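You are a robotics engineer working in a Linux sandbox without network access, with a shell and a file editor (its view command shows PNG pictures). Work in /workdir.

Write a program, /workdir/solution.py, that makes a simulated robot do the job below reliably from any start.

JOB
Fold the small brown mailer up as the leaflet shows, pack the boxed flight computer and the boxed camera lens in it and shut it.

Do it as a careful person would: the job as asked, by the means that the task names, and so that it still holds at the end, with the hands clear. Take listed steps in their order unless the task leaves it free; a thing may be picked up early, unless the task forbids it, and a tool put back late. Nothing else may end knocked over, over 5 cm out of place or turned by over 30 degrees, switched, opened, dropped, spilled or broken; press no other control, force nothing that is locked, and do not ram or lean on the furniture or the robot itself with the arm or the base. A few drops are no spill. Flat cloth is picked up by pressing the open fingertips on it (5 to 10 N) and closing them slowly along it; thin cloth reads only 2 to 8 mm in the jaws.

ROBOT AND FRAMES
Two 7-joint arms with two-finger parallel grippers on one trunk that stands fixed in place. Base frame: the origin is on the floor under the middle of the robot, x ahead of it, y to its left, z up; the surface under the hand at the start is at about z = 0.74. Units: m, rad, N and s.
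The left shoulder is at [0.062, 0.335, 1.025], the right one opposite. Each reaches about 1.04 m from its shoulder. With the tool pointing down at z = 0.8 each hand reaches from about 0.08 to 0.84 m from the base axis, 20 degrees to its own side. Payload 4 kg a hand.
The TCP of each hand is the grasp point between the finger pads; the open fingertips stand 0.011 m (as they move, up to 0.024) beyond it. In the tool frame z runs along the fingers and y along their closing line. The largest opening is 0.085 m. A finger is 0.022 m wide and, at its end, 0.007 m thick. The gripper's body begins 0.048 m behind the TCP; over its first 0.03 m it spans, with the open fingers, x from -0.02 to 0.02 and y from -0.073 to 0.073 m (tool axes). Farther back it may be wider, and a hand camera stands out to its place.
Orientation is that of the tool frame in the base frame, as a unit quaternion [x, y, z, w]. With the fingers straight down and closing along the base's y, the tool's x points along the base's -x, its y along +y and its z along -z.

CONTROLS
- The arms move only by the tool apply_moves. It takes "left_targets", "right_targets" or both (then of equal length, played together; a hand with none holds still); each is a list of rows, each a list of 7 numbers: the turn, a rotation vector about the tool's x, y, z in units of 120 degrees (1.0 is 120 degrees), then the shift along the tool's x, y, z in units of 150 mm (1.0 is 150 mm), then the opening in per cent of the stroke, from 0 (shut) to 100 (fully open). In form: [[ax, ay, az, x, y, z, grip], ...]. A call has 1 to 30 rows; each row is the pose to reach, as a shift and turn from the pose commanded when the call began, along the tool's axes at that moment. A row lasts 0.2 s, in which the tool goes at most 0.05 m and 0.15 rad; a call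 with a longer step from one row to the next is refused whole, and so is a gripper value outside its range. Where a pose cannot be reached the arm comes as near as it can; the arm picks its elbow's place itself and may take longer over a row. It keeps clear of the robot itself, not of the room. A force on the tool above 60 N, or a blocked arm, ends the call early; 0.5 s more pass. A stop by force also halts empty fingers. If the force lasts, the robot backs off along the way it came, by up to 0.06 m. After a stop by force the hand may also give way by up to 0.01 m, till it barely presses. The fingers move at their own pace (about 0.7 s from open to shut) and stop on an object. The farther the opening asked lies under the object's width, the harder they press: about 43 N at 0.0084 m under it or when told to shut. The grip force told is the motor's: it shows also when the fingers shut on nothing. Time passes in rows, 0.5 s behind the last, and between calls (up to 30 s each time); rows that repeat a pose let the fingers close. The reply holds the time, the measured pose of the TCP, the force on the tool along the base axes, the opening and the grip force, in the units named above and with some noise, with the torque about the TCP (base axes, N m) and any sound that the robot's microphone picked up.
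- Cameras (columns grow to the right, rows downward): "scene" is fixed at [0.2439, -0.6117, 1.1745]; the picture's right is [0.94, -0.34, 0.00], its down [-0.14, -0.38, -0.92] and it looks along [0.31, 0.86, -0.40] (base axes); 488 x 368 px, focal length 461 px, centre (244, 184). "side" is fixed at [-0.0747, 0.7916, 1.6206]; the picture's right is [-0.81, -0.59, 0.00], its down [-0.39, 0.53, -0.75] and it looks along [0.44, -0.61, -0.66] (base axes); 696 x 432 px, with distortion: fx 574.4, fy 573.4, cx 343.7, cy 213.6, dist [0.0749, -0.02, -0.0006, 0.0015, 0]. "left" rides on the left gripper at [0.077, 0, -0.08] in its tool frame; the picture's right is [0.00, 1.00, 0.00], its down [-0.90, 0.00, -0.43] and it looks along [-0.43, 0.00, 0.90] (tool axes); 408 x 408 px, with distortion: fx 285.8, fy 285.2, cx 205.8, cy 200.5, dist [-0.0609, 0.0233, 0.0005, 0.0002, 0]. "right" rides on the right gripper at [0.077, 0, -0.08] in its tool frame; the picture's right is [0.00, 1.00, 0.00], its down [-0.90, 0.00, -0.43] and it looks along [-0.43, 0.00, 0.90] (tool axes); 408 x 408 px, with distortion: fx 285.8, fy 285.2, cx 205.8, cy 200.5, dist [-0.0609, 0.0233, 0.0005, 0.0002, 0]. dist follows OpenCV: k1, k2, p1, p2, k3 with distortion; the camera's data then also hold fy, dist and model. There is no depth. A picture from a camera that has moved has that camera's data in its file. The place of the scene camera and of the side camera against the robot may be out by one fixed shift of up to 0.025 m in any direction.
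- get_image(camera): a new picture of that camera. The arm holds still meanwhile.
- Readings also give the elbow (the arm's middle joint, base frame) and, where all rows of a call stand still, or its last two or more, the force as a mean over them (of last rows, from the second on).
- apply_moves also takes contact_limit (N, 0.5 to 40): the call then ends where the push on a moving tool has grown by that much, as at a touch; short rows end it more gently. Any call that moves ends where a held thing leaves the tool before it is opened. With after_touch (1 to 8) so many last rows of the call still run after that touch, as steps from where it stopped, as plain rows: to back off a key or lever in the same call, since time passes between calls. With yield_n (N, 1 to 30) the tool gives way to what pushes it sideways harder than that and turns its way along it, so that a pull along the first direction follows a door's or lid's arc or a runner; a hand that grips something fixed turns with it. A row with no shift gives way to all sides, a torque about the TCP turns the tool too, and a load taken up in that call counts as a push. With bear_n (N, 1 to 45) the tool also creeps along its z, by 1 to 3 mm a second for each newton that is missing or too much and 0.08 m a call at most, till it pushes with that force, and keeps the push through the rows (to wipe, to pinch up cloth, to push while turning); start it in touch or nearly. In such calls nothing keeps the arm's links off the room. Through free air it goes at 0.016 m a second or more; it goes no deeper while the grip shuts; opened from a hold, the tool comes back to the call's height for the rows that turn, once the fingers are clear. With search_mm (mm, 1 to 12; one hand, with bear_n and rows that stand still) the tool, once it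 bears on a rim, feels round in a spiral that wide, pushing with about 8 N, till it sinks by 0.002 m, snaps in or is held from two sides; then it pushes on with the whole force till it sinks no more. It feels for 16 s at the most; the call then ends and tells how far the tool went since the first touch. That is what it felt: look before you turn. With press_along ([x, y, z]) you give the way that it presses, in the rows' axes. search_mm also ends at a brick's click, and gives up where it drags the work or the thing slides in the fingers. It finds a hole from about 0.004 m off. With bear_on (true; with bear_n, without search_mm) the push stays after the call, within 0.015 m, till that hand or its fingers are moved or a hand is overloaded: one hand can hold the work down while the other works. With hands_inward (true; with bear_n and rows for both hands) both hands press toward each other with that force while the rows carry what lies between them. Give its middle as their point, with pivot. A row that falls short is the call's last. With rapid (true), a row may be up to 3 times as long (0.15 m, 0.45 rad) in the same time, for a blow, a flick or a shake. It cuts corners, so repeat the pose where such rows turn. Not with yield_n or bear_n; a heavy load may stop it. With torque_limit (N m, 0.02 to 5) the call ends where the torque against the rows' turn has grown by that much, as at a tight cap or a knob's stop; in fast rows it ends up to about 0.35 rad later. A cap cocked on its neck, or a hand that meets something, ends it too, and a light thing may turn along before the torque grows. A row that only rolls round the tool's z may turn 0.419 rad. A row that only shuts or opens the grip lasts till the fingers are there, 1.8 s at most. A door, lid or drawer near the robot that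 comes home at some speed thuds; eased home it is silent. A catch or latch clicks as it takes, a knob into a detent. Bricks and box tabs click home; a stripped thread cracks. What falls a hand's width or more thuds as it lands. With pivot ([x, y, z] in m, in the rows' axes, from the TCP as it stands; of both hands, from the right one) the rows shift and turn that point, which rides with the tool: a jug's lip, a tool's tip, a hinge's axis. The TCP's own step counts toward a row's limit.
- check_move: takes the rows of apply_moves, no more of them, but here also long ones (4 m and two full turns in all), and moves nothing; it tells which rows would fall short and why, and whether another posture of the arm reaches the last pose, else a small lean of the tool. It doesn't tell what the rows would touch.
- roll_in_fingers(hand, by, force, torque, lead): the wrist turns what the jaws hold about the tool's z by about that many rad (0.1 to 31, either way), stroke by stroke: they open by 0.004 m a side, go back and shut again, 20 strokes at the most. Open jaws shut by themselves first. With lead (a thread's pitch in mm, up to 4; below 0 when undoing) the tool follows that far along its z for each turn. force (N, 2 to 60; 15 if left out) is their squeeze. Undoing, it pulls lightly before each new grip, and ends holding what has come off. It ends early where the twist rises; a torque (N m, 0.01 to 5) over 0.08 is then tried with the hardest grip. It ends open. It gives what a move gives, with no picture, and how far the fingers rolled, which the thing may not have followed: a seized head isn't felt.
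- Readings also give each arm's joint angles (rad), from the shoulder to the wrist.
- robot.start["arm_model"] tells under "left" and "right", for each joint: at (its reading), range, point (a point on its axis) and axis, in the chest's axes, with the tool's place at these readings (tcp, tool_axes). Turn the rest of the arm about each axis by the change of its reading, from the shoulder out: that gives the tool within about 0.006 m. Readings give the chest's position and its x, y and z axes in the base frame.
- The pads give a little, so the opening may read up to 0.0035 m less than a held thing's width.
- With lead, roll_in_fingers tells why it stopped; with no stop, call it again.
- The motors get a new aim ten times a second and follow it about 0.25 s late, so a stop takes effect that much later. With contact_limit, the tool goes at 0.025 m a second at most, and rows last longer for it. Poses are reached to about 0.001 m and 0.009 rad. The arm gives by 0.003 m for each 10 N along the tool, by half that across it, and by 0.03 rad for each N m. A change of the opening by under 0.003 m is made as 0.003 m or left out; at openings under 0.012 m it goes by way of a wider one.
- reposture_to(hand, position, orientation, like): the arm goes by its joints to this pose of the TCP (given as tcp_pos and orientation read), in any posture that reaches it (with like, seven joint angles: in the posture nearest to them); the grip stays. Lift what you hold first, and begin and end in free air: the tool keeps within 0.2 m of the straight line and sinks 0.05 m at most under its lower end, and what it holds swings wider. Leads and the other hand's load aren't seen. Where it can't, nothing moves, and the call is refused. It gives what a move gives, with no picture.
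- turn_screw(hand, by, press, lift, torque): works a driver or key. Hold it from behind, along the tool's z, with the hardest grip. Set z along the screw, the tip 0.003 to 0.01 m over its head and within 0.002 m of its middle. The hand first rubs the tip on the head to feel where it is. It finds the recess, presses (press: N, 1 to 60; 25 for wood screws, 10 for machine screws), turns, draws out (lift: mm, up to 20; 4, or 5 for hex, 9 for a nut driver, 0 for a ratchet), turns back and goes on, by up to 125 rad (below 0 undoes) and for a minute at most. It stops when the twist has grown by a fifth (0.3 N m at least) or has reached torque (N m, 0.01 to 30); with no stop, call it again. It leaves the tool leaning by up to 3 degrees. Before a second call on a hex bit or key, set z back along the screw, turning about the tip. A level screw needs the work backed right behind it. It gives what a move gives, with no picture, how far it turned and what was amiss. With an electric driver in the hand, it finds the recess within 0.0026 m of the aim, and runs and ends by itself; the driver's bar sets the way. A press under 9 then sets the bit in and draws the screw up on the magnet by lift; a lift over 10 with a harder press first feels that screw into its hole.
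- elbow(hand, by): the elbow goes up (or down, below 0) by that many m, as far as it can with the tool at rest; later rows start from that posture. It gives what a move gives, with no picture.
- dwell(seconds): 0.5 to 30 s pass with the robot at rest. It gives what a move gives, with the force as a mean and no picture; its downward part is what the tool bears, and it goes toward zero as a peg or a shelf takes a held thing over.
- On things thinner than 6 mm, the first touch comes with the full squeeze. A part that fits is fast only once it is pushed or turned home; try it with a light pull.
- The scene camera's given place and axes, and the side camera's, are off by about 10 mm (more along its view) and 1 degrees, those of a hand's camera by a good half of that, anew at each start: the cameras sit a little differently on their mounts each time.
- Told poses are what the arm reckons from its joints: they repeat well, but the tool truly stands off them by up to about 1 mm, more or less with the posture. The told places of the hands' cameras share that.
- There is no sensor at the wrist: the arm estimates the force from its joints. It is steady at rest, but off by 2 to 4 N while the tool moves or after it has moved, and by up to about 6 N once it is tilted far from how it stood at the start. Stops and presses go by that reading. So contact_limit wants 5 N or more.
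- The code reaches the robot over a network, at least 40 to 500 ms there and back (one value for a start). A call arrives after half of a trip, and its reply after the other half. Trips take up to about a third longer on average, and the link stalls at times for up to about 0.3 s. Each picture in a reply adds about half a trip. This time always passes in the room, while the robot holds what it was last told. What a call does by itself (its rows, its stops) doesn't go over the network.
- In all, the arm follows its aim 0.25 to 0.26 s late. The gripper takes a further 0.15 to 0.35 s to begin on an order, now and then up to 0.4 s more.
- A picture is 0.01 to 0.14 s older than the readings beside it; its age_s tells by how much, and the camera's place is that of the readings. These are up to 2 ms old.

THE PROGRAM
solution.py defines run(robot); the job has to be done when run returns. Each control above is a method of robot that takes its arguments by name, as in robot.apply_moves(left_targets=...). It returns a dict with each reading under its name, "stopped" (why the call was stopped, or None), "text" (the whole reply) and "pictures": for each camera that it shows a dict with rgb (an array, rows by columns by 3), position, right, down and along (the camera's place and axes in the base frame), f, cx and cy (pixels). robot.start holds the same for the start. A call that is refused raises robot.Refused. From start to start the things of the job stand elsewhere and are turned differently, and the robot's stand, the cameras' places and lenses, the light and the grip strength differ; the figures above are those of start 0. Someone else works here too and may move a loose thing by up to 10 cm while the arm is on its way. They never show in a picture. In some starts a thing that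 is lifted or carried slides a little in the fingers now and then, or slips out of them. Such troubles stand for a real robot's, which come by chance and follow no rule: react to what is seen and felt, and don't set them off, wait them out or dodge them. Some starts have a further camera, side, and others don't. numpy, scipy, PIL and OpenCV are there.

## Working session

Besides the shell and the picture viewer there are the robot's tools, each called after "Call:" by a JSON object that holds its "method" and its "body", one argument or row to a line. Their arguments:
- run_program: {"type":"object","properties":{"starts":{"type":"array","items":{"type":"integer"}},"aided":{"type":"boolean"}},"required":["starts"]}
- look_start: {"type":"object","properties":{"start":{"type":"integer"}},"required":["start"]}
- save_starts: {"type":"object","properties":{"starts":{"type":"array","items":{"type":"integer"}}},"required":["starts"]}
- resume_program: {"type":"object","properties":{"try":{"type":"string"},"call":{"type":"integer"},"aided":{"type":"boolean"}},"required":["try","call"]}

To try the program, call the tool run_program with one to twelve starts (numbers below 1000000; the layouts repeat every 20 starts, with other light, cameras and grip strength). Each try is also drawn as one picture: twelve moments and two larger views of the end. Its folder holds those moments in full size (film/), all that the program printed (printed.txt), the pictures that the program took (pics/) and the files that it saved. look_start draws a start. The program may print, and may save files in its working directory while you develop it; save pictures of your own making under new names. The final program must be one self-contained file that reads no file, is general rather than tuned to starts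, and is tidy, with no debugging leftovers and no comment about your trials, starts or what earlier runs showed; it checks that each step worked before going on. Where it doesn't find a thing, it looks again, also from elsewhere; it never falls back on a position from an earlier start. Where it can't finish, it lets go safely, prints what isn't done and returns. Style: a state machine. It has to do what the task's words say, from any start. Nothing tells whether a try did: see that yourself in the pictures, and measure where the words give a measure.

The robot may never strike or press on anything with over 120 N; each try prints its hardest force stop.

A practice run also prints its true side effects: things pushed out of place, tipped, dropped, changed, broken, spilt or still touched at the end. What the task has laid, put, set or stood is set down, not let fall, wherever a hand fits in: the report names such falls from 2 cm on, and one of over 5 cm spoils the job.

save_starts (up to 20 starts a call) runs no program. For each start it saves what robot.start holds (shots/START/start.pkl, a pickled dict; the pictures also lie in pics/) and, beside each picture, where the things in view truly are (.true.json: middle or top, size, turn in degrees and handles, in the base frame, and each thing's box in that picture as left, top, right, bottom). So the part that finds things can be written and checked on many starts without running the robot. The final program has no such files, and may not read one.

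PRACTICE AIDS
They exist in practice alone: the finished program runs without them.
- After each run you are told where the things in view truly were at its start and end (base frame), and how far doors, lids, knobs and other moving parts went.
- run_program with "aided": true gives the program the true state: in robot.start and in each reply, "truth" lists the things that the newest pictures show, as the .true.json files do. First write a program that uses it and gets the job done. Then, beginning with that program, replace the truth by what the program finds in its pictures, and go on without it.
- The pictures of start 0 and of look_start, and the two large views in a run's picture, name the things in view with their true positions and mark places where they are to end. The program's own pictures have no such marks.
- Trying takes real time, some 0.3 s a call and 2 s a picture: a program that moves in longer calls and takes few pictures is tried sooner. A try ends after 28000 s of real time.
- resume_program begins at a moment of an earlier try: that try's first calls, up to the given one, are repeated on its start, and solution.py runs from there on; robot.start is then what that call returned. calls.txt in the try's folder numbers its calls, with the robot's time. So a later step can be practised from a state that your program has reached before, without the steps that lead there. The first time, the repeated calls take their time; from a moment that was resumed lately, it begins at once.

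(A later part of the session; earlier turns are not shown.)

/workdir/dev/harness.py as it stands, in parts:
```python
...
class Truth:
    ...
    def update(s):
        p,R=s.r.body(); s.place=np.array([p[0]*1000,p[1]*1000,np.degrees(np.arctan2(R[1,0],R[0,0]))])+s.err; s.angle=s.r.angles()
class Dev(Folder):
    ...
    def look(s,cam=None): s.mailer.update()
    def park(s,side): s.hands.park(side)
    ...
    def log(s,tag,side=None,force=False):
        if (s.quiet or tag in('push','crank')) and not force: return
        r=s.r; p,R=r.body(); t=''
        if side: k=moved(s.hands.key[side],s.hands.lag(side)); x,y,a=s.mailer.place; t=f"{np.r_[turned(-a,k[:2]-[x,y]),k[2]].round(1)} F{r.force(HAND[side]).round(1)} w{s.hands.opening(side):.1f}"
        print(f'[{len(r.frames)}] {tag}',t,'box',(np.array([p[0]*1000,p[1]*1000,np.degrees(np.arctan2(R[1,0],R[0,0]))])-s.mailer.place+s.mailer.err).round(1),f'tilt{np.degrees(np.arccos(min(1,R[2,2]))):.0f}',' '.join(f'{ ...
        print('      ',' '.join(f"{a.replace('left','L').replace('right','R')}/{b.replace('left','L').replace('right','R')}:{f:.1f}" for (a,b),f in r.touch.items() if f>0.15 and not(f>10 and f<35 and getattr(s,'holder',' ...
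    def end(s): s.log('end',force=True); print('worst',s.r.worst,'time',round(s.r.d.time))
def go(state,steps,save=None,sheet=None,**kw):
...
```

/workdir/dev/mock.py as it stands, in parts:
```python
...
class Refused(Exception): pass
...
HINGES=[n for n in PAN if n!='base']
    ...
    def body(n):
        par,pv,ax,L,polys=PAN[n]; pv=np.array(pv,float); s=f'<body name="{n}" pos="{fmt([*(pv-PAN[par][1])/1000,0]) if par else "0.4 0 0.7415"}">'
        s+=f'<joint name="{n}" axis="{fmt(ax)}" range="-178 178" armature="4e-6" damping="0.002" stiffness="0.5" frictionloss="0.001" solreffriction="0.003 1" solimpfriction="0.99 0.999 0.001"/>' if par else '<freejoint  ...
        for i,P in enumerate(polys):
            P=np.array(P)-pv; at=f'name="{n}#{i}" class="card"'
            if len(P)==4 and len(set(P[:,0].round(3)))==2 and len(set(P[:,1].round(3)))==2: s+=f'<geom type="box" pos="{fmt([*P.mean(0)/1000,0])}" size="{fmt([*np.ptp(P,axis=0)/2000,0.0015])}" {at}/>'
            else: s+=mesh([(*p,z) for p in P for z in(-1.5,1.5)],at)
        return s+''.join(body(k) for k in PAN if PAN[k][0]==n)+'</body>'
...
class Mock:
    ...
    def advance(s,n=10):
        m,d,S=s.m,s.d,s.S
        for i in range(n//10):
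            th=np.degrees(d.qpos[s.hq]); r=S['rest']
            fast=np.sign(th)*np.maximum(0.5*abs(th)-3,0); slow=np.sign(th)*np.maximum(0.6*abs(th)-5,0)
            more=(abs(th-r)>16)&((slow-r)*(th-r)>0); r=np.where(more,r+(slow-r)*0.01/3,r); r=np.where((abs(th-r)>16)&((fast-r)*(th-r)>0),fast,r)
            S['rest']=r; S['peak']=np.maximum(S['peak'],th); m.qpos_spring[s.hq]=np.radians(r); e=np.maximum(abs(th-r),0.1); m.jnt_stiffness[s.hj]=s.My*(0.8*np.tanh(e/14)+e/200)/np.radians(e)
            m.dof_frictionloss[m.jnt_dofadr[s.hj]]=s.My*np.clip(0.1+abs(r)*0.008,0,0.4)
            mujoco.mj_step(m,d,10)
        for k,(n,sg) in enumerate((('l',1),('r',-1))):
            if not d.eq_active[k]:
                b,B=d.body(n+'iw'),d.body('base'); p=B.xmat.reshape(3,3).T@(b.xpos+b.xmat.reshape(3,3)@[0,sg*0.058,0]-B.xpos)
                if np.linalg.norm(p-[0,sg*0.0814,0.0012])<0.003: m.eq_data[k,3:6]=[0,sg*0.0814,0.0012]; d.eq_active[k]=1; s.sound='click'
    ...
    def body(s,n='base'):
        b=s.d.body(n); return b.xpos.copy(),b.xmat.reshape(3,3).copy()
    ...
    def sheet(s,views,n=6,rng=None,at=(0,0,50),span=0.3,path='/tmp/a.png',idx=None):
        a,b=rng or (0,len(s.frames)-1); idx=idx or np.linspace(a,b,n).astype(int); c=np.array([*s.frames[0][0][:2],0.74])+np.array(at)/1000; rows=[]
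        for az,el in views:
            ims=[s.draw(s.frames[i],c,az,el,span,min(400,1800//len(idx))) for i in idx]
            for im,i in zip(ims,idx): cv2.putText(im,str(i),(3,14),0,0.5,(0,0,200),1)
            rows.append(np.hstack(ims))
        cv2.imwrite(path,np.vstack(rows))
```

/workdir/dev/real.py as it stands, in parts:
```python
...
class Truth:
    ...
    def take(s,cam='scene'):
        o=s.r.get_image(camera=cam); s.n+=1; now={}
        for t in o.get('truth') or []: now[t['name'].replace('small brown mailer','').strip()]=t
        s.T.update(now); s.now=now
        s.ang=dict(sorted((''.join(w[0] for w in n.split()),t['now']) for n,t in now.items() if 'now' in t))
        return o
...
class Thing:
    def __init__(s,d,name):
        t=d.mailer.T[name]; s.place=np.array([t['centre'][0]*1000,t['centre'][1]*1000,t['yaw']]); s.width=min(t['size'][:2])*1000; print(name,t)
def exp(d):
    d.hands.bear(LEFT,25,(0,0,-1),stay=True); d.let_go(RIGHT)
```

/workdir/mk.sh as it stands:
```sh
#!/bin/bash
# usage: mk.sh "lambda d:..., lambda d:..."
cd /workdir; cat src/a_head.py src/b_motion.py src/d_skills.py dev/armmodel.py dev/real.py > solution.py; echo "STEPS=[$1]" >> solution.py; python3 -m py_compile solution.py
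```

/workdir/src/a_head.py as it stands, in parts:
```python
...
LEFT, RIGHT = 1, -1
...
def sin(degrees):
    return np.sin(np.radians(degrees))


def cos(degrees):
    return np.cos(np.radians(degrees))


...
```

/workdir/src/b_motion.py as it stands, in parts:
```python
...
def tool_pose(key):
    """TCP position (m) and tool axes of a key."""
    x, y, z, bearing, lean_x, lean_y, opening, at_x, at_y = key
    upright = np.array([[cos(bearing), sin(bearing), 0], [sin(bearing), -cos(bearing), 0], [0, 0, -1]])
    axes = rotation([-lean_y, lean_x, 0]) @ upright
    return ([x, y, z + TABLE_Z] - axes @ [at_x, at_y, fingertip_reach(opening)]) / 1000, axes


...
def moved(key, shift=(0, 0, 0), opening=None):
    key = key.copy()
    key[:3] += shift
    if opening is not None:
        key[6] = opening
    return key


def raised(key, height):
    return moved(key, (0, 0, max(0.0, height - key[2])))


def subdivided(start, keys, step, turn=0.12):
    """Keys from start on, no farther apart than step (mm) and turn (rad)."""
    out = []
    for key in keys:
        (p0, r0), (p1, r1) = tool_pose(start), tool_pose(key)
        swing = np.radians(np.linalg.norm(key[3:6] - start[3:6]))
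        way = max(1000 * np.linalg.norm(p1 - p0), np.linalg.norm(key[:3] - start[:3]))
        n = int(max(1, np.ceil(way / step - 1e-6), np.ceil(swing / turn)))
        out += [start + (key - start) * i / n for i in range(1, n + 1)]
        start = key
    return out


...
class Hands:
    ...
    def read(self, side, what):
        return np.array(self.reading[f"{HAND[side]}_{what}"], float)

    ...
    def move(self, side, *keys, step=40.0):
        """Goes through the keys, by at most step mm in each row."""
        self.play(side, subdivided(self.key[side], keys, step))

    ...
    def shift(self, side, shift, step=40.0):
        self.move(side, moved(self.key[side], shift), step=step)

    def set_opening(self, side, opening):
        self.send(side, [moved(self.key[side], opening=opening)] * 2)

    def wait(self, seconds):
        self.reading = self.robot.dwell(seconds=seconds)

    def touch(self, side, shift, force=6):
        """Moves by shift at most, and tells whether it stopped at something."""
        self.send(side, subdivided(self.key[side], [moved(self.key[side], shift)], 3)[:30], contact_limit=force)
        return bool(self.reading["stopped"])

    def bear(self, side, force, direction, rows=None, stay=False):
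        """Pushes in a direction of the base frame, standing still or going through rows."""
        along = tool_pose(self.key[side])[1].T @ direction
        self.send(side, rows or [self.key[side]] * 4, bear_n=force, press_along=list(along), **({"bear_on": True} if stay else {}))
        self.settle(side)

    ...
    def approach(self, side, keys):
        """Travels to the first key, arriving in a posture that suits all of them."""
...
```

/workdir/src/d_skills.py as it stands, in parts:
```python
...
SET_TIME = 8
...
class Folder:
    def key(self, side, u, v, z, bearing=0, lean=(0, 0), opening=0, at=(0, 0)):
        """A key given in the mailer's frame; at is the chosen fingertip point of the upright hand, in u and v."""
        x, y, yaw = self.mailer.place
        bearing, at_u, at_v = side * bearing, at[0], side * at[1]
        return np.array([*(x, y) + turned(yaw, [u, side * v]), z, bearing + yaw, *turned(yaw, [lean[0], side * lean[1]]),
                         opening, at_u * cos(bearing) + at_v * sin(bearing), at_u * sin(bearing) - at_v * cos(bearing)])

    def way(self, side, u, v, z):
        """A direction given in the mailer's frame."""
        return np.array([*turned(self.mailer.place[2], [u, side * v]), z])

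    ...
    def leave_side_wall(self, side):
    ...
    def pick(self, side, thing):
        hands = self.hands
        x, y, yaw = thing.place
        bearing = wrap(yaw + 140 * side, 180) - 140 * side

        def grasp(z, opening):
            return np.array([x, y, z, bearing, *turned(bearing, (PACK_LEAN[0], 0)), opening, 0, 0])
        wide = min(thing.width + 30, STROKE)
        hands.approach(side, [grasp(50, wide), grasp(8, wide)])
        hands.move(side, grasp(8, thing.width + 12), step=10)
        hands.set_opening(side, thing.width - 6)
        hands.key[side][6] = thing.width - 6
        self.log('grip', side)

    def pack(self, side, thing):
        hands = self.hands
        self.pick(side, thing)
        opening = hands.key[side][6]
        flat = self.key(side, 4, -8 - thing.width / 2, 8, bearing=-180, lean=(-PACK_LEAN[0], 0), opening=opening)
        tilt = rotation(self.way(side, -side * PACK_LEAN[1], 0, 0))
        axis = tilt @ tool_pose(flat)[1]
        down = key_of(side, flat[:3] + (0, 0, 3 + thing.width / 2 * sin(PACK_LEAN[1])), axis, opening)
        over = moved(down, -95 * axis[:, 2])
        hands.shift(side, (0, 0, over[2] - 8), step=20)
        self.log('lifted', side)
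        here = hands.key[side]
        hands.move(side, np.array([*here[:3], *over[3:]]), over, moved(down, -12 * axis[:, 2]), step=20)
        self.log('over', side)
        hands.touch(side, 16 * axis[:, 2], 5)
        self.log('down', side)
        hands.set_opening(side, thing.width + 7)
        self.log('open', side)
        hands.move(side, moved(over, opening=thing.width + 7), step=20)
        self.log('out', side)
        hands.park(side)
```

```bash
cd /workdir; cat >> src/d_skills.py <<'E'

    def hold_side_wall(self, side):
        hands = self.hands
        grip = self.key(side, -20, 84.7, 36, bearing=-180, lean=(-22, 0), opening=32)
        hands.approach(side, [moved(grip, (0, 0, 45)), grip])
        hands.move(side, grip, step=12)
        hands.set_opening(side, 0)
        self.log('held', side)

    def fold_wing(self, side):
        """Sweeps a wing of the upright lid far round, so that it stays square to the lid."""
        hands = self.hands

        def finger(angle, radius=32, z=93):
            clear = 11 * abs(cos(angle)) + 4.2 * abs(sin(angle)) + 1.5
            return self.key(side, 52.5 - radius * sin(angle) + clear * cos(angle), 77.2 + radius * cos(angle) + clear * sin(angle),
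                            z, bearing=-180, lean=(np.interp(angle, [20, 90], [4, -12]), 48))
        sweep = [finger(a) for a in np.linspace(-10, 166, 24)]
        sweep[0] = moved(sweep[0], self.way(side, 12, 0, 0))
        hands.approach(side, [moved(sweep[0], self.way(side, 0, 45, 0)), *sweep])
        for i in range(0, 24, 6):
            hands.move(side, *sweep[i:i + 6], step=8)
            self.log('wing', side)
        hands.wait(SET_TIME)
        hands.move(side, *sweep[:13:-2], finger(70, 40), finger(50, 70), step=15)
        self.log('back', side)

    def crease_tuck(self, side):
        """Bends the tuck of the upright lid down toward the lid."""
        hands = self.hands

        def finger(angle, radius=42):
            return self.key(side, 53 - radius * sin(angle) + 1.5 * cos(angle), 10, 160 + radius * cos(angle) + 1.5 * sin(angle),
                            bearing=-180, lean=(np.interp(angle, [60, 130], [0, -10]), 0), at=(np.interp(angle, [80, 100], [-11, 11]), 0))
        sweep = [finger(a) for a in range(10, 171, 5)]
        hands.approach(side, sweep)
        for i in range(0, len(sweep), 6):
            hands.move(side, *sweep[i:i + 6], step=8)
            self.log('tuck', side)
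        hands.wait(SET_TIME)
        hands.move(side, *sweep[:17:-2], moved(finger(100), (0, 0, 45)), step=12)
        self.log('back', side)

    def shut_lid(self, side):
        """Lowers the lid under one fingertip while the other one steers the tuck in behind the front wall."""
        hands = self.hands

        def far_pad(angle, opening, lean, radius=73):
            return self.key(side, 52.3 - radius * sin(angle) + 1.5 * cos(angle), 0, 60.7 + radius * cos(angle) + 1.5 * sin(angle),
                            bearing=90, lean=(lean, 0), opening=opening, at=(opening / 2, 0))
        down = [far_pad(a, 75, np.interp(a, [-15, 10, 42], [20, 8, -11])) for a in range(-15, 43, 3)]
        steer = [far_pad(42, w, -11) for w in range(70, 30, -5)]
        enter = [far_pad(a, 31, 31 - a) for a in range(42, 69, 2)]
        leave = [far_pad(68, w, np.interp(w, [31, 50], [-37, -15])) for w in range(34, 51, 4)]
        press = [far_pad(a, 50, -15) for a in range(70, 87, 2)]
        hands.approach(side, [*down, *enter])
        for part in (down, steer, enter[:7], enter[7:], leave, press):
            hands.move(side, *part, step=6)
            self.log('shut', side)
        hands.wait(SET_TIME)
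        hands.shift(side, (0, 0, 50), step=12)
        self.log('off', side)
        top = self.key(side, -36, 0, 62, bearing=90)
        hands.move(side, moved(top, (0, 0, 60)))
        hands.touch(side, (0, 0, -70), 8)
        hands.bear(side, 20, (0, 0, -1))
        self.log('home', side)
        hands.shift(side, (0, 0, 60), step=12)
        self.log('off', side)
E
cat >> dev/harness.py <<'E'
def setbox(d,x=0.48,extra={}):
    r=d.r; A=dict(fw=89.5,bw=89.5,t=31); R=dict(fw=88,bw=86,t=31)
    for n in 'lr': A.update({n+'fe':90,n+'be':90,n+'ow':90,n+'wt':90,n+'iw':90}); R.update({n+'fe':88,n+'be':88,n+'ow':60,n+'wt':60,n+'iw':70})
    A.update(extra); R.update(extra)
    for n,a in A.items(): i=MK.HINGES.index(n); r.d.qpos[r.hq[i]]=np.radians(a); r.S['rest'][i]=R[n]
    r.d.qpos[0]=x; r.m.eq_data[0,3:6]=[0,0.0814,0.0012]; r.m.eq_data[1,3:6]=[0,-0.0814,0.0012]; r.d.eq_active[:]=1; r.advance(300); d.look()
class Thing:
    def __init__(s,d,n):
        p,R=d.r.body(n); s.place=np.array([p[0]*1000,p[1]*1000,np.degrees(np.arctan2(R[1,0],R[0,0]))]); s.width=52 if n=='blue' else 46
E
sed -i 's/hands.settle(side)\n        self.log(.up., side)/&/' src/d_skills.py
cat > /tmp/t1.py <<'E'
exec(open('/workdir/dev/harness.py').read())
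d=go(None,[setbox,lambda d:d.pack(LEFT,Thing(d,'blue')),lambda d:d.pack(RIGHT,Thing(d,'red')),lambda d:print(Thing(d,'blue').place,Thing(d,'red').place)],'packed',mu_pad=0.9)
E
time python3 /tmp/t1.py 2>&1 | cut -c1-260
```

```text
   left approach 1.93 10.29
   reposture left [-1.21  0.58 -1.77  1.98  0.78  1.15  2.32]
[26] grip [-80.  320.    7.9] F[-0.  -0.  -0.4] w51.9 box [ 0.  0. -0.] tilt0 fw89 bw89 t31 lfe90 lbe90 low90 lwt85 liw93 rfe90 rbe90 row90 rwt85 riw93 [ True  True]
       lfe/low:0.2 lfe/lwt:5.7 rfe/row:0.2 rfe/rwt:5.7 lbe/low:0.2 lbe/lwt:6.2 rbe/row:0.2 rbe/rwt:6.2 lfe/liw:1.1 rfe/riw:1.1 lbe/liw:1.2 rbe/riw:1.2 blue/L.padp:41.5 blue/L.padn:41.5
[33] lifted [-80.  320.  106.3] F[-0.  -0.  -0.4] w51.9 box [ 0.  0. -0.] tilt0 fw89 bw89 t31 lfe90 lbe90 low90 lwt85 liw93 rfe90 rbe90 row90 rwt85 riw93 [ True  True]
       lfe/low:0.2 lfe/lwt:0.4 lfe/liw:1.0 rfe/row:0.2 rfe/rwt:0.4 rfe/riw:1.0 lbe/low:0.2 lbe/liw:1.1 rbe/row:0.2 rbe/riw:1.1 blue/L.padp:41.5 blue/L.padn:41.5
[60] over [  0.9 -30.8  29.2] F[ 0.  -0.  -0.4] w51.9 box [ 0.  0. -0.] tilt0 fw89 bw89 t31 lfe90 lbe90 low90 lwt85 liw93 rfe90 rbe90 row90 rwt85 riw93 [ True  True]
       lfe/low:0.2 lfe/lwt:0.4 lfe/liw:1.0 rfe/row:0.2 rfe/rwt:0.4 rfe/riw:1.0 lbe/low:0.2 lbe/liw:1.0 rbe/row:0.2 rbe/riw:1.0 blue/L.padp:41.5 blue/L.padn:41.5
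[68] down [  4.8 -34.9  15.3] F[-0.9  0.7  3.1] w51.9 box [ 0. -0.  0.] tilt0 fw89 bw89 t31 lfe90 lbe90 low90 lwt85 liw93 rfe90 rbe90 row90 rwt85 riw93 [ True  True]
       lfe/low:0.2 lfe/lwt:0.3 lfe/liw:1.0 rfe/row:0.2 rfe/rwt:0.3 rfe/riw:1.1 lbe/low:0.2 lbe/liw:1.0 rbe/row:0.2 rbe/riw:1.0 blue/L.padp:41.5 blue/L.padn:41.6 base/blue:3.5
[72] open [  4.8 -34.9  15.4] F[-0.8  0.7  3.5] w59.0 box [ 0. -0.  0.] tilt0 fw89 bw89 t31 lfe90 lbe90 low90 lwt85 liw93 rfe90 rbe90 row90 rwt85 riw93 [ True  True]
       base/L.padp:3.5 base/blue:0.4 lfe/low:0.2 lfe/lwt:0.2 lfe/liw:1.0 rfe/row:0.2 rfe/rwt:0.2 rfe/riw:1.0 lbe/low:0.2 lbe/liw:1.0 rbe/row:0.2 rbe/riw:1.0
[79] out [-20.6  -8.7 106.4] F[0. 0. 0.] w59.0 box [ 0. -0.  0.] tilt0 fw89 bw89 t31 lfe90 lbe90 low90 lwt85 liw93 rfe90 rbe90 row90 rwt85 riw93 [ True  True]
       base/blue:0.4 lfe/low:0.2 lfe/lwt:0.2 lfe/liw:1.0 rfe/row:0.2 rfe/rwt:0.2 rfe/riw:1.0 lbe/low:0.2 lbe/liw:1.0 rbe/row:0.2 rbe/riw:1.0
   right approach 1.95 10.35
   reposture right [-1.21  0.58 -1.78  1.98  0.77  1.16  2.32]
[120] grip [ -80.1 -320.     7.9] F[-0.   0.  -0.4] w45.9 box [ 0.  0. -0.] tilt0 fw89 bw89 t31 lfe90 lbe90 low90 lwt85 liw93 rfe90 rbe90 row90 rwt85 riw93 [ True  True]
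       base/blue:0.4 lfe/low:0.2 lfe/lwt:0.2 lfe/liw:1.1 rfe/row:0.2 rfe/rwt:0.2 rfe/riw:1.1 lbe/low:0.2 lbe/liw:1.0 rbe/row:0.2 rbe/riw:1.0 red/R.padp:41.5 red/R.padn:41.5
[127] lifted [ -80.1 -320.   105.4] F[-0.   0.  -0.4] w45.9 box [ 0.  0. -0.] tilt0 fw89 bw89 t31 lfe90 lbe90 low90 lwt85 liw93 rfe90 rbe90 row90 rwt85 riw93 [ True  True]
       base/blue:0.4 lfe/low:0.2 lfe/lwt:0.2 lfe/liw:1.1 rfe/row:0.2 rfe/rwt:0.2 rfe/riw:1.1 lbe/low:0.2 lbe/liw:1.0 rbe/row:0.2 rbe/riw:1.0 red/R.padp:41.5 red/R.padn:41.5
[154] over [ 0.9 27.8 28.4] F[-0.   0.  -0.4] w45.9 box [ 0.  0. -0.] tilt0 fw89 bw89 t31 lfe90 lbe90 low90 lwt85 liw93 rfe90 rbe90 row90 rwt85 riw93 [ True  True]
       base/blue:0.4 lfe/low:0.2 lfe/lwt:0.2 lfe/liw:1.1 rfe/row:0.2 rfe/rwt:0.2 rfe/riw:1.1 lbe/low:0.2 lbe/liw:1.0 rbe/row:0.2 rbe/riw:1.0 red/R.padp:41.5 red/R.padn:41.5
[160] down [ 4.3 31.7 16.7] F[0.1 0.3 0.1] w45.9 box [ 0. -0.  0.] tilt0 fw89 bw89 t31 lfe90 lbe90 low90 lwt85 liw93 rfe90 rbe90 row90 rwt85 riw93 [ True  True]
       base/blue:6.6 lfe/low:0.2 lfe/liw:1.1 rfe/row:0.2 rfe/riw:1.1 lbe/low:0.2 lbe/liw:0.9 rbe/row:0.2 rbe/riw:0.9 red/R.padp:42.6 red/R.padn:42.7 blue/R.backn:4.7
[164] open [ 4.2 31.7 17.3] F[-0.5  0.3  2.7] w52.9 box [-0.  -0.4  0. ] tilt0 fw89 bw89 t31 lfe90 lbe90 low90 lwt85 liw93 rfe90 rbe90 row90 rwt85 riw93 [ True  True]
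       base/blue:3.1 base/red:0.4 lfe/low:0.2 lfe/liw:1.1 rfe/row:0.2 rfe/riw:1.1 lbe/low:0.2 lbe/liw:0.9 rbe/row:0.2 rbe/riw:0.9 blue/R.backn:2.1
[171] out [-20.6   5.6 105.4] F[0. 0. 0.] w53.0 box [-0.  -0.4  0. ] tilt0 fw89 bw89 t31 lfe90 lbe90 low90 lwt85 liw93 rfe90 rbe90 row90 rwt85 riw93 [ True  True]
       base/blue:0.4 base/red:0.4 lfe/low:0.2 lfe/liw:1.1 rfe/row:0.2 rfe/riw:1.1 lbe/low:0.2 lbe/liw:0.9 rbe/row:0.2 rbe/riw:0.9
[484.83404888 -38.8038302    1.88871679] [483.79062315  32.49011157  -0.07555054]
[186] end  box [0. 0. 0.] tilt0 fw89 bw89 t31 lfe90 lbe90 low90 lwt85 liw93 rfe90 rbe90 row90 rwt85 riw93 [ True  True]
       base/blue:0.4 base/red:0.4 lfe/low:0.2 lfe/liw:1.1 rfe/row:0.2 rfe/riw:1.1 lbe/low:0.2 lbe/liw:0.9 rbe/row:0.2 rbe/riw:0.9
worst {'left': (np.float64(1.96), array([-0.62,  0.81, -0.93,  2.46,  1.84,  0.66,  1.29])), 'right': (np.float64(1.97), array([-0.62,  0.81, -0.94,  2.46,  1.83,  0.66,  1.3 ]))} time 38
4s real
real	0m5.041s
user	0m5.022s
sys	0m0.107s
```

```bash
cd /workdir; sed -i 's/self.key(side, 4, -8 - thing.width \/ 2, 8,/self.key(side, 4, thing.width \/ 2 - 60, 9.5,/; s/grasp(8, wide)/grasp(9.5, wide)/; s/grasp(8, thing.width + 12)/grasp(9.5, thing.width + 12)/; s/over\[2\] - 8)/over[2] - 9.5)/' src/d_skills.py
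sed -i "s/for (a,b),f in r.touch.items() if f>0.15 and/for (a,b),f in r.touch.items() if f>0.15 and not(a[1:] in('fe','be') and b[1:] in('ow','wt','iw')) and (a,b) not in(('base','blue'),('base','red')) and/" dev/harness.py
sed -i "s/for k,v in r.angles().items() if abs(v)>1.5)/for k,v in r.angles().items() if abs(v)>1.5 and not(r.d.eq_active.all() and k[1:] in('fe','be','ow','wt','iw')))/" dev/harness.py
cat > /tmp/t1.py <<'E'
exec(open('/workdir/dev/harness.py').read())
Dev.quiet=True
d=go(None,[setbox,lambda d:d.pack(LEFT,Thing(d,'blue')),lambda d:d.pack(RIGHT,Thing(d,'red')),lambda d:print(Thing(d,'blue').place,Thing(d,'red').place)],'packed',mu_pad=0.9)
Dev.quiet=False
d=go('packed',[lambda d:d.hold_side_wall(RIGHT),lambda d:d.fold_wing(LEFT),lambda d:d.leave_side_wall(RIGHT),lambda d:d.hold_side_wall(LEFT),lambda d:d.fold_wing(RIGHT),lambda d:d.crease_tuck(RIGHT),lambda d:d.leave_side_wall(LEFT),lambda d:d.park(LEFT)],'creased',mu_pad=0.9)
d=go('creased',[lambda d:d.shut_lid(RIGHT)],mu_pad=0.9)
d.r.sheet([(-90,5),(-140,30)],n=7,at=(0,0,90),span=0.3,rng=(25,len(d.r.frames)-50))
E
time python3 /tmp/t1.py 2>&1 | cut -c1-260
```

```text
   left approach 1.92 10.29
   reposture left [-1.21  0.58 -1.77  1.98  0.78  1.15  2.32]
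   right approach 1.94 10.35
   reposture right [-1.21  0.58 -1.78  1.98  0.77  1.16  2.32]
[484.31407817 -35.81314695   0.38349406] [484.14364442  38.59643352   0.01857032]
[187] end  box [0. 0. 0.] tilt0 fw89 bw89 t31 [ True  True]
       blue/L.padp:41.5 blue/L.padn:41.6 red/R.padp:41.6 red/R.padn:41.5
worst {'left': (np.float64(1.96), array([-0.62,  0.81, -0.94,  2.46,  1.83,  0.66,  1.3 ])), 'right': (np.float64(1.96), array([-0.62,  0.8 , -0.94,  2.46,  1.82,  0.65,  1.3 ]))} time 38
5s real
[24] held [-20.  -84.7  35.9] F[-0.2  1.3  0.2] w9.3 box [-0.1  0.6  0. ] tilt0 fw89 bw88 t31 [ True  True]
       R.padn/row:42.1 R.padp/riw:43.5
   left approach 0.23 1.09
   reposture left [-0.54  0.49  0.04  1.66  2.49 -1.59  0.77]
[55] wing [ 49.7 111.4  92.9] F[ 2.7 -0.7 -0.8] w0.0 box [-1.9  0.7  1. ] tilt0 fw89 bw90 l8 t31 llw11 [ True  True]
       R.padn/row:42.1 R.padp/riw:43.4 L.padn/llw:2.4 bw/lwt:1.3 bw/rwt:1.0
[63] wing [25.3 94.9 92.7] F[ 4.3  2.5 -1.2] w-0.2 box [-2.5 -0.2  1.2] tilt1 fw89 bw90 l11 t31 llw65 [ True  True]
       bw/lwt:3.3 bw/rwt:2.6 L.padn/llw:4.7 R.padn/row:42.8 R.padp/riw:41.2
[71] wing [20.6 74.  93.1] F[ 3.  12.8  0.5] w-0.6 box [-0.1 -3.8 -0.4] tilt1 fw89 bw90 l15 t31 llw97 [ True  True]
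       bw/lwt:3.6 bw/rwt:2.9 L.padn/llw:13.0 R.padn/row:48.2 R.padp/riw:39.6
[79] wing [31.6 50.9 93.3] F[-1.4  6.5  1.5] w-0.2 box [ 2.  -2.6 -1.1] tilt0 fw89 bw85 t31 llw145 [ True  True]
       bw/lwt:3.3 bw/rwt:2.4 L.padn/llw:14.9 R.padn/row:51.1 R.padp/riw:38.4
[91] back [  6.5 131.2  93. ] F[0. 0. 0.] w-0.0 box [ 0.1 -0.2 -0. ] tilt0 fw89 bw84 l4 t31 llw82 [ True  True]
       L.padn/llw:3.5 R.padn/row:42.5 R.padp/riw:41.5
[106] up [-70.  -85.1 113. ] F[0. 0. 0.] w26.0 box [-0. -0.  0.] tilt0 fw89 bw85 l5 t31 llw80 [ True  True]
       
   left approach 0.55 44.17
   reposture left [-1.32  0.61 -1.95  2.08  0.89  1.11  2.2 ]
[141] held [-20.   84.7  35.9] F[ 1.2  1.4 -0.8] w9.3 box [-0.2 -0.6 -0. ] tilt0 fw89 bw85 l5 t31 llw80 [ True  True]
       L.padp/low:42.3 L.padn/liw:41.6
   right approach 0.23 1.23
   reposture right [-0.54  0.49  0.04  1.66  2.49 -1.59  0.77]
[180] wing [  49.5 -111.5   92.8] F[ 1.5  0.5 -0.6] w0.0 box [-1.3 -0.3 -0.7] tilt0 fw89 bw90 l10 t31 llw80 rlw11 [ True  True]
       L.padp/low:42.4 L.padn/liw:43.2 liw/red:0.3 blue/riw:0.2 R.padn/rlw:1.3 R.padp/rlw:1.8
[188] wing [ 25.1 -95.   92.6] F[ 4.  -2.8 -1.4] w-0.2 box [-1.8  0.3 -0.9] tilt1 fw89 bw90 l12 t31 llw80 rlw64 [ True  True]
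       bw/lwt:2.0 bw/rwt:2.4 R.padp/rlw:4.7 L.padp/low:42.9 L.padn/liw:41.0
[196] wing [ 20.6 -74.1  92.9] F[  5.1 -13.1  -1.2] w-0.7 box [0.  3.7 0.4] tilt2 fw89 bw90 l17 t31 llw80 rlw96 [ True  True]
       bw/lwt:3.0 bw/rwt:3.5 R.padp/rlw:12.5 L.padp/low:48.2 L.padn/liw:40.0
[204] wing [ 31.5 -51.   93.3] F[-1.3 -5.7  0.7] w-0.2 box [2.3 2.6 1.1] tilt0 fw89 bw87 t31 llw80 rlw146 [ True  True]
       bw/lwt:2.8 bw/rwt:3.7 R.padp/rlw:16.5 L.padp/low:51.9 L.padn/liw:38.6
[216] back [   6.5 -131.2   93. ] F[0. 0. 0.] w-0.0 box [0.4 0.4 0.1] tilt0 fw89 bw84 l5 t31 llw80 rlw82 [ True  True]
       R.padp/rlw:2.8 L.padp/low:42.8 L.padn/liw:41.3
   right approach 0.36 4.89
   reposture right [-0.91  0.64 -1.52  1.68  0.65  1.46  2.46]
[248] tuck [ 30.2 -10.  195.3] F[0. 0. 0.] w0.0 box [-0.2 -0.1 -0.1] tilt0 fw89 bw86 l6 t31 llw80 rlw80 [ True  True]
       L.padp/low:41.4 L.padn/liw:41.6 R.padp/t:0.3 R.padn/t:0.3
[256] tuck [ 15.6 -10.  179.6] F[0.2 0.4 1.8] w0.0 box [-0.3 -0.2 -0.1] tilt0 fw89 bw88 l12 t34 llw80 rlw80 [ True  True]
       L.padp/low:40.9 L.padn/liw:40.9 R.padp/t:1.0 R.padn/t:0.8
[264] tuck [ 13.2 -10.4 163.8] F[ 7.  -1.3 20.7] w-0.0 box [-2.5 -0.6 -0.8] tilt0 fw89 bw89 l24 t31 llw81 rlw80 [ True  True]
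       R.padp/t:14.3 R.padn/t:10.9 L.padp/low:41.0 L.padn/liw:43.0 blue/riw:0.2 L.plug/t:11.5 llw/lwt:5.8 liw/llw:14.9
FAILED the right hand was held up
[268] end  box [-3.2 -0.7 -1. ] tilt0 fw89 bw89 l26 t29 llw82 rlw81 [ True  True]
       L.plug/t:17.9 R.padp/t:26.8 R.padn/t:24.3 llw/lwt:6.9 liw/llw:19.6 rlw/rwt:15.6 L.padp/low:39.7 L.padn/liw:44.7
worst {'left': (np.float64(0.51), array([-1.21,  0.54, -1.89,  2.08,  0.87,  1.07,  2.13])), 'right': (np.float64(1.05), array([-1.18,  0.08, -1.62,  2.07,  0.35,  0.75,  2.49]))} time 70
61s real
Traceback (most recent call last):
  File "/tmp/t1.py", line 6, in <module>
    d=go('creased',[lambda d:d.shut_lid(RIGHT)],mu_pad=0.9)
  File "<string>", line 58, in go
  File "<string>", line 41, in __init__
FileNotFoundError: [Errno 2] No such file or directory: '/tmp/st_creased.pkl'
real	1m6.282s
user	1m6.406s
sys	0m0.052s
```

```bash
cd /workdir; python3 - <<'E'
s=open('src/d_skills.py').read()
s=s.replace("self.key(side, -20, 84.7, 36, bearing=-180, lean=(-22, 0), opening=32)","self.key(side, -5, 84.7, 34, bearing=-180, lean=(-38, 0), opening=32)")
s=s.replace("[moved(grip, (0, 0, 45)), grip]","[moved(grip, self.way(side, -35, 0, 50)), grip]")
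s=s.replace("def finger(angle, radius=32, z=93):","def finger(angle, radius=38, z=97):")
open('src/d_skills.py','w').write(s)
s=open('dev/real.py').read()
s=s[:s.index("def exp(d)")].replace("; print(name,t)","")
s+='''def where(d):
    d.mailer.take('left'); d.mailer.take('right'); print([(n,d.mailer.T[n]['centre'],d.mailer.T[n]['yaw'],d.mailer.T[n]['tilt']) for n in d.mailer.T if 'boxed' in n])
def exp(d):
    d.leave_side_wall(LEFT); d.leave_side_wall(RIGHT); d.hands.park(RIGHT); d.look()
    d.pack(LEFT,Thing(d,'boxed flight computer')); d.pack(RIGHT,Thing(d,'boxed camera lens')); d.look()
    d.hold_side_wall(RIGHT); d.look(); where(d); d.fold_wing(LEFT)
'''
open('dev/real.py','w').write(s)
E
./mk.sh "exp"; tail -5 runs/037_start6/calls.txt
```

```text
243 643.2 s apply_moves
244 643.7 s get_image
245 645.6 s apply_moves
246 646.0 s get_image
247 646.6 s get_image
```

Call:
{"method": "resume_program", "body": {
  "try": "037_start6",
  "call": 245,
  "aided": true
}}

```text
start 6: the program ran to its end; ended at 791 s after 69 calls; force stops 0; side effects: returns box right side is still touched; returns box right inner is still touched; picture: runs/038_start6/film.png
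truly, at the start (base frame, m): small brown mailer middle [0.428, 0.009, 0.741], turned -82.0 degrees; boxed flight computer middle [0.388, 0.304, 0.748], turned -28.0 degrees; small brown mailer inside top [0.432, 0.01, 0.743], turned -82.0 degrees; boxed camera lens middle [0.397, -0.291, 0.748], turned 134.0 degrees; small brown mailer right inner wall middle [0.453, -0.172, 0.741], turned to -0.0 degrees (shut 90.0, open 0.0); small brown mailer right wall top middle [0.448, -0.14, 0.741], turned to -0.0 degrees (shut 90.0, open 0.0); small brown mailer right back ear middle [0.521, -0.086, 0.741], turned to 0.0 degrees (shut 90.0, open 0.0); small brown mailer right outer wall middle [0.444, -0.108, 0.741], turned to -0.0 degrees (shut 90.0, open 0.0); small brown mailer right lid wing middle [0.6, -0.067, 0.741], turned to 0.0 degrees (shut 90.0, open 0.0); small brown mailer right front ear middle [0.364, -0.108, 0.741], turned to -0.0 degrees (shut 90.0, open 0.0); small brown mailer back wall middle [0.508, 0.02, 0.741], turned to -0.0 degrees (shut 90.0, open 0.0); small brown mailer left inner wall middle [0.404, 0.191, 0.741], turned to -0.0 degrees (shut 90.0, open 0.0); small brown mailer left wall top middle [0.408, 0.159, 0.741], turned to -0.0 degrees (shut 90.0, open 0.0); small brown mailer lid middle [0.587, 0.031, 0.741], turned to -0.0 degrees (shut 90.0, open 0.0); small brown mailer left outer wall middle [0.412, 0.126, 0.741], turned to -0.0 degrees (shut 90.0, open 0.0); small brown mailer left back ear middle [0.493, 0.127, 0.741], turned to 0.0 degrees (shut 90.0, open 0.0)
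truly, at the end (base frame, m): small brown mailer middle [0.484, 0.001, 0.741], turned -90.0 degrees; boxed flight computer middle [0.488, -0.035, 0.751], turned 0.0 degrees; small brown mailer inside top [0.488, 0.001, 0.743], turned -90.0 degrees; boxed camera lens middle [0.489, 0.04, 0.751], turned 180.0 degrees; small brown mailer right wall top middle [0.483, -0.084, 0.8], turned to 93.3 degrees (shut 90.0, open 0.0); small brown mailer right front ear middle [0.454, -0.084, 0.77], turned to 89.4 degrees (shut 90.0, open 0.0); small brown mailer right inner wall middle [0.483, -0.081, 0.771], turned to 87.2 degrees (shut 90.0, open 0.0); small brown mailer right outer wall middle [0.483, -0.087, 0.771], turned to 89.6 degrees (shut 90.0, open 0.0); small brown mailer right back ear middle [0.513, -0.084, 0.77], turned to 89.4 degrees (shut 90.0, open 0.0); small brown mailer left lid wing middle [0.517, 0.076, 0.851], turned to 94.9 degrees (shut 90.0, open 0.0); small brown mailer left wall top middle [0.485, 0.086, 0.8], turned to 93.4 degrees (shut 90.0, open 0.0); small brown mailer front wall middle [0.432, 0.002, 0.771], turned to 89.7 degrees (shut 90.0, open 0.0); small brown mailer right lid wing middle [0.537, -0.098, 0.851], turned to 0.4 degrees (shut 90.0, open 0.0); small brown mailer left outer wall middle [0.485, 0.09, 0.771], turned to 89.5 degrees (shut 90.0, open 0.0); small brown mailer left inner wall middle [0.485, 0.083, 0.771], turned to 85.9 degrees (shut 90.0, open 0.0); small brown mailer back wall middle [0.536, 0.001, 0.771], turned to 89.5 degrees (shut 90.0, open 0.0)
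truly, parts that move: small brown mailer right inner wall turns from 90 (shut) to 0 (open) degrees: -0 at the start, -0 to 128.4 on the way, 87.2 at the end; small brown mailer right wall top turns from 90 (shut) to 0 (open) degrees: -0 at the start, -0 to 94.8 on the way, 93.3 at the end; small brown mailer right back ear turns from 90 (shut) to 0 (open) degrees: 0 at the start, -16.4 to 148.5 on the way, 89.4 at the end; small brown mailer right outer wall turns from 90 (shut) to 0 (open) degrees: -0 at the start, -0.2 to 90.6 on the way, 89.6 at the end; small brown mailer right lid wing turns from 90 (shut) to 0 (open) degrees: 0 at the start, -0.9 to 0.5 on the way, 0.4 at the end; small brown mailer right front ear turns from 90 (shut) to 0 (open) degrees: -0 at the start, -33.4 to 160.5 on the way, 89.4 at the end; small brown mailer back wall turns from 90 (shut) to 0 (open) degrees: -0 at the start, -0 to 91.3 on the way, 89.5 at the end; small brown mailer left inner wall turns from 90 (shut) to 0 (open) degrees: -0 at the start, -0 to 86.4 on the way, 85.9 at the end
86 row90 rwt95
3 up [-23 -83  81] F[ 1 -1 -1] w26 box [ 1  0 -1]  fw90 lbe89 lfe89 liw86 low90 lwt94 rbe89 rfe89 riw86 row90 rwt93
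   left approach 1.98 43.24
5 grip [-96 303   9] F[0 0 1] w51 box [0 0 0]  bw89 fw90 lbe89 lfe89 liw86 low90 lwt94 rfe89 row90 rwt93
6 lifted [-96 303 108] F[-1  0  0] w51 box [0 0 0]  fw90 lbe89 lfe89 liw86 low90 lwt94 rfe89 row90 rwt93 tf30
7 over [  1 -30  30] F[ 0 -2  1] w51 box [0 0 0]  bw89 fw90 lfe89 liw86 low90 lwt94 rbe89 rfe89 riw86 row90 rwt93
8 down [  4 -35  19] F[ 0 -1  1] w51 box [0 0 0]  bw89 fw90 lfe89 liw86 low90 lwt94 rbe89 rfe89 riw86 row90 rwt93
9 open [  4 -35  19] F[ 0 -1  0] w60 box [0 0 0]  bw89 fw90 lbe89 liw86 low90 lwt94 rbe89 rfe89 riw86 row90 rwt93
10 out [-21  -8 108] F[ 0 -2  2] w60 box [0 0 0]  bw89 fw90 lfe89 liw86 lwt94 rfe89 riw86 row90 rwt93 tf30
   right approach 0.86 7.43
11 grip [ -88 -292   10] F[ 0 -1  2] w46 box [0 0 0]  bw89 fw90 lfe89 lwt94 rbe89 rfe89 riw86 row90 rwt93 tf30
12 lifted [ -87 -292  107] F[0 0 0] w46 box [0 0 0]  bw89 fw90 lfe89 lwt94 rbe89 rfe89 riw86 row90 rwt93 tf30
13 over [ 1 35 29] F[0 0 1] w46 box [0 0 0]  bw89 fw90 lbe89 lfe89 liw86 low90 lwt94 rfe89 riw86 row90 rwt93
14 down [ 5 38 17] F[ 0 -2  2] w46 box [ 0  0 -1]  bw89 fw90 lbe89 lfe89 liw86 low90 lwt94 rfe89 riw86 row90 rwt93
15 open [ 4 38 17] F[1 0 0] w53 box [ 0  0 -1]  bw89 fw90 lbe89 lfe89 liw86 low90 lwt94 rfe89 riw86 row90 rwt93
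16 out [-21  10 107] F[ 1 -1  0] w53 box [0 0 0]  bw89 fw90 lfe89 liw86 low90 lwt94 rfe89 riw86 rwt93 tf30
   right approach 1.37 1.02
18 held [ -4 -86  33] F[ 0 -2  1] w10 box [0 0 1]  bw89 fw90 lfe89 liw86 lwt94 rbe89 rfe89 riw87 row90 rwt94 tf30
[('boxed flight computer', [0.488, -0.035, 0.751], 0.0, 0), ('boxed camera lens', [0.488, 0.04, 0.751], 180.0, 0)]
   left approach 0.23 1.12
22 wing [ 47 117  97] F[ 2 -2  0] w0 box [-2  1  1]  bw91 fw90 liw86 llw12 low90 lwt93 rbe90 rfe89 riw87 row90 rwt94
23 wing [18 96 97] F[2 0 0] w0 box [-2  0  1] tilt1 bw91 fw90 liw86 llw67 low90 lwt93 rbe90 rfe90 riw87 row90 rwt94
24 wing [14 68 97] F[0 1 2] w0 box [ 0 -1  0] tilt1 fw90 l3 liw86 llw114 low90 lwt93 rbe90 rfe90 riw87 row90 rwt94
25 wing [30 44 97] F[-1 -1 -1] w0 box [ 1  0 -1]  fw90 l-2 liw86 llw160 low90 lwt93 rbe90 rfe90 riw87 row90 rwt93 tf30
26 back [  7 131  96] F[-1 -1  0] w0 box [ 0  0 -1]  bw90 fw90 liw86 llw95 low90 lwt93 rbe89 rfe89 riw87 row90 rwt93
28 end  box [0 0 0]  bw90 fw90 liw86 llw95 low90 lwt93 rbe89 rfe89 riw87 row90 rwt93
[484.    1.   -0.6] clock 788.7
```

```bash
cd /workdir; sed -i 's/0.8\*np.tanh(e\/14)+e\/200/0.8*np.tanh(e\/np.where(abs(r)<3,5,14))+e\/200/' dev/mock.py
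sed -i 's/def finger(angle, radius=42):/def finger(angle, radius=46):/' src/d_skills.py
cat > /tmp/t1.py <<'E'
exec(open('/workdir/dev/harness.py').read())
d=go('packed',[lambda d:setbox(d,extra=dict(llw=95,rlw=95)),lambda d:d.hold_side_wall(LEFT),lambda d:d.crease_tuck(RIGHT),lambda d:d.leave_side_wall(LEFT),lambda d:d.park(LEFT)],'creased',mu_pad=0.9)
d=go('creased',[lambda d:d.shut_lid(RIGHT)],mu_pad=0.9)
d.r.sheet([(-90,5),(-140,30)],n=7,at=(0,0,90),span=0.3,rng=(25,len(d.r.frames)-50))
E
time python3 /tmp/t1.py 2>&1 | cut -c1-260
```

```text
   left approach 1.37 7.49
   reposture left [ 0.98 -0.37  0.69  2.4   0.86  0.51  2.24]
[29] held [-5.  84.7 33.9] F[ 1.1  0.5 -1.2] w9.3 box [-0.3 -0.5 -0. ] tilt0 fw89 bw89 t31 llw95 rlw95 [ True  True]
       fw/L.knucklen:0.3 L.padp/low:42.8 L.padn/liw:42.1
[50] tuck [ 27.9 -10.  198.7] F[0.4 0.4 1. ] w0.0 box [-0.  0. -0.] tilt0 fw89 bw89 l2 t33 llw95 rlw95 [ True  True]
       L.padp/low:42.5 L.padn/liw:42.7 R.padp/t:0.4 R.padn/t:0.4
[58] tuck [ 12.  -10.  181.7] F[ 1.2 -1.   0.6] w0.0 box [-0.   0.1 -0. ] tilt0 fw89 bw90 l10 t38 llw95 rlw95 [ True  True]
       R.padp/t:1.4 R.padn/t:1.5 L.padp/low:42.2 L.padn/liw:42.3 bw/lwt:2.4 bw/rwt:1.4
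[66] tuck [  6.8 -10.  158.6] F[-1.2  0.1  3.9] w-0.0 box [1.  0.2 0.3] tilt0 fw89 bw90 l28 t37 llw95 rlw95 [ True  True]
       bw/lwt:1.4 bw/rwt:1.0 R.padp/t:2.3 R.padn/t:2.5 L.padp/low:41.8 L.padn/liw:42.6
FAILED the right hand was held up
[72] end  box [0.4 0.1 0.2] tilt0 fw89 bw83 l42 t30 llw95 rlw95 [ True  True]
       L.plug/t:15.9 R.padp/t:22.2 R.padn/t:22.4 L.knucklen/llw:8.0 L.padp/low:41.3 L.padn/liw:44.6 fw/L.knucklen:4.2
worst {'left': (np.float64(1.4), array([ 0.96, -0.28,  0.59,  2.4 ,  0.88,  0.47,  2.1 ])), 'right': (np.float64(0.49), array([-1.4 ,  0.73, -1.83,  1.97,  0.63,  1.07,  2.51]))} time 15
10s real
Traceback (most recent call last):
  File "/tmp/t1.py", line 3, in <module>
    d=go('creased',[lambda d:d.shut_lid(RIGHT)],mu_pad=0.9)
  File "<string>", line 58, in go
  File "<string>", line 41, in __init__
FileNotFoundError: [Errno 2] No such file or directory: '/tmp/st_creased.pkl'
real	0m10.804s
user	0m10.852s
sys	0m0.068s
```

```bash
cd /workdir; python3 - <<'E'
s=open('src/d_skills.py').read()
old=s[s.index("        def finger(angle, radius=46):\n            return self.key(side, 53 - radius"):s.index("        hands.approach(side, sweep)\n")]
new='''        def finger(angle):
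            edge = 11 if angle > 105 else 0
            radius = 53 - edge
            return self.key(side, 53 - radius * sin(angle) + cos(angle), 0, 159.5 + radius * cos(angle) + sin(angle),
                            bearing=-180, lean=(-15, 0), at=(edge, 0))
        sweep = [finger(a) for a in range(31, 172, 5)]
'''
s=s.replace(old,new).replace("        hands.approach(side, sweep)\n","        hands.approach(side, [moved(sweep[0], (0, 0, 15)), *sweep])\n")
s=s.replace("*sweep[:17:-2], moved(finger(100), (0, 0, 45))","*sweep[:14:-2], moved(finger(100), (0, 0, 45))")
s=s.replace("self.key(side, -5, 84.7, 34, bearing=-180, lean=(-38, 0), opening=32)","self.key(side, 0, 84.7, 36, bearing=-180, lean=(-38, 0), opening=32)")
open('src/d_skills.py','w').write(s)
s=open('src/b_motion.py').read()
s=s.replace('''    for key in keys:
        (p0, r0), (p1, r1) = tool_pose(start), tool_pose(key)
''','''    for key in keys:
        start = referred(start, key[7:])
        (p0, r0), (p1, r1) = tool_pose(start), tool_pose(key)
''')
s=s.replace('''def raised(key''','''def referred(key, at):
    """The same pose, told by another point at the fingertips."""
    return np.array([*key[:3] + tool_pose(key)[1][:, :2] @ (at - key[7:]), *key[3:7], *at])


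def raised(key''')
open('src/b_motion.py','w').write(s)
E
time python3 /tmp/t1.py 2>&1 | cut -c1-260
```

```text
   left approach 1.37 2.47
   reposture left [ 0.98 -0.37  0.69  2.4   0.86  0.51  2.24]
[29] held [-0.  84.7 35.9] F[ 1.6  0.5 -0.5] w9.3 box [-0.2 -0.5 -0. ] tilt0 fw89 bw89 t31 llw95 rlw95 [ True  True]
       L.padp/low:42.2 L.padn/liw:43.1
[51] tuck [  9.4   0.1 191.3] F[-1.   0.8  4.7] w0.0 box [0.8 0.  0.3] tilt0 fw89 bw86 l2 t55 llw95 rlw95 [ True  True]
       L.padp/low:42.3 L.padn/liw:42.9 R.padp/t:3.2 R.padn/t:3.1
[59] tuck [ -0.1   0.1 165.2] F[-0.9  0.7  3.7] w0.0 box [0.8 0.  0.2] tilt0 fw89 bw84 l2 t86 llw95 rlw95 [ True  True]
       R.padp/t:3.1 R.padn/t:3.0 L.padp/low:41.6 L.padn/liw:42.6
[67] tuck [ 14.5   0.1 143. ] F[-1.   0.6  3.4] w-0.0 box [0.7 0.  0.2] tilt0 fw89 bw84 l2 t114 llw95 rlw95 [ True  True]
       R.padp/t:2.6 R.padn/t:2.4 L.padp/low:41.2 L.padn/liw:42.2
[75] tuck [ 28.2   0.1 126.2] F[-1.6  0.5  3.4] w0.0 box [0.9 0.  0.2] tilt0 fw89 bw84 t136 llw95 rlw95 [ True  True]
       R.padp/t:3.1 R.padn/t:2.5 L.padp/low:41.2 L.padn/liw:41.8
[82] tuck [ 44.6   0.2 118.9] F[-2.8  0.6  2.6] w0.0 box [ 1.2 -0.   0.3] tilt0 fw89 bw83 l-6 t150 llw95 rlw95 [ True  True]
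       R.padp/t:3.1 R.padn/t:2.4 L.padp/low:41.0 L.padn/liw:41.8
[96] back [  0.6   0.  196.3] F[0. 0. 0.] w0.0 box [0.2 0.2 0. ] tilt0 fw89 bw85 t86 llw95 rlw95 [ True  True]
       R.padp/t:2.2 R.padn/t:1.4 L.padp/low:40.8 L.padn/liw:41.3
[111] up [-50.  85. 113.] F[0. 0. 0.] w26.0 box [ 0.  0. -0.] tilt0 fw89 bw85 t84 llw95 rlw95 [ True  True]
       
[123] end  box [-0.  0.  0.] tilt0 fw89 bw85 t84 llw95 rlw95 [ True  True]
       
worst {'left': (np.float64(1.45), array([1.32, 0.5 , 0.48, 2.33, 1.74, 0.3 , 0.52])), 'right': (np.float64(0.49), array([-1.4 ,  0.73, -1.83,  1.97,  0.63,  1.07,  2.51]))} time 33
23s real
   right approach 2.18 9.71
   reposture right [-0.64  0.56 -1.04  1.52 -2.8  -1.66  1.14]
[48] shut [  4.7  -0.  117.3] F[ 0.5 -0.4  4.9] w75.0 box [-54.   -0.1   0. ] tilt0 fw89 bw89 l2 t84 llw95 rlw95 [ True  True]
       l/R.padn:0.7 R.knucklen/t:3.8
[58] shut [  4.6   0.  115.6] F[-0.  -0.9 -1.4] w50.3 box [-89.  -0.   0.] tilt14 fw89 bw88 l-2 t94 llw95 rlw95 [ True  True]
       l/R.knucklen:174.4 l/R.padn:112.5 R.knucklep/t:293.3 R.knucklen/t:158.1
[67] shut [ -4.1  -0.  115.5] F[ 6.2 -2.6 37.1] w50.2 box [-84.  -0.   0.] tilt0 fw89 bw86 l-8 t100 llw95 rlw95 [ True  True]
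       l/R.padn:109.8 R.knucklep/t:182.8 R.knucklen/t:105.0
FAILED the right hand was held up
[70] end  box [-83.9  -0.   -0. ] tilt5 fw89 bw90 l-2 t100 llw95 rlw95 [ True  True]
       bw/red:0.2 l/R.padn:104.6 R.knucklep/t:304.6 R.knucklen/t:217.2
worst {'left': (np.float64(0.06), array([ 0.11, -0.03,  0.01,  1.87,  0.  ,  1.3 , -0.1 ])), 'right': (np.float64(2.18), array([ 0.35,  1.04, -0.84,  0.53, -2.68, -1.96,  0.76]))} time 14
5s real
real	0m30.255s
user	0m30.425s
sys	0m0.024s
```

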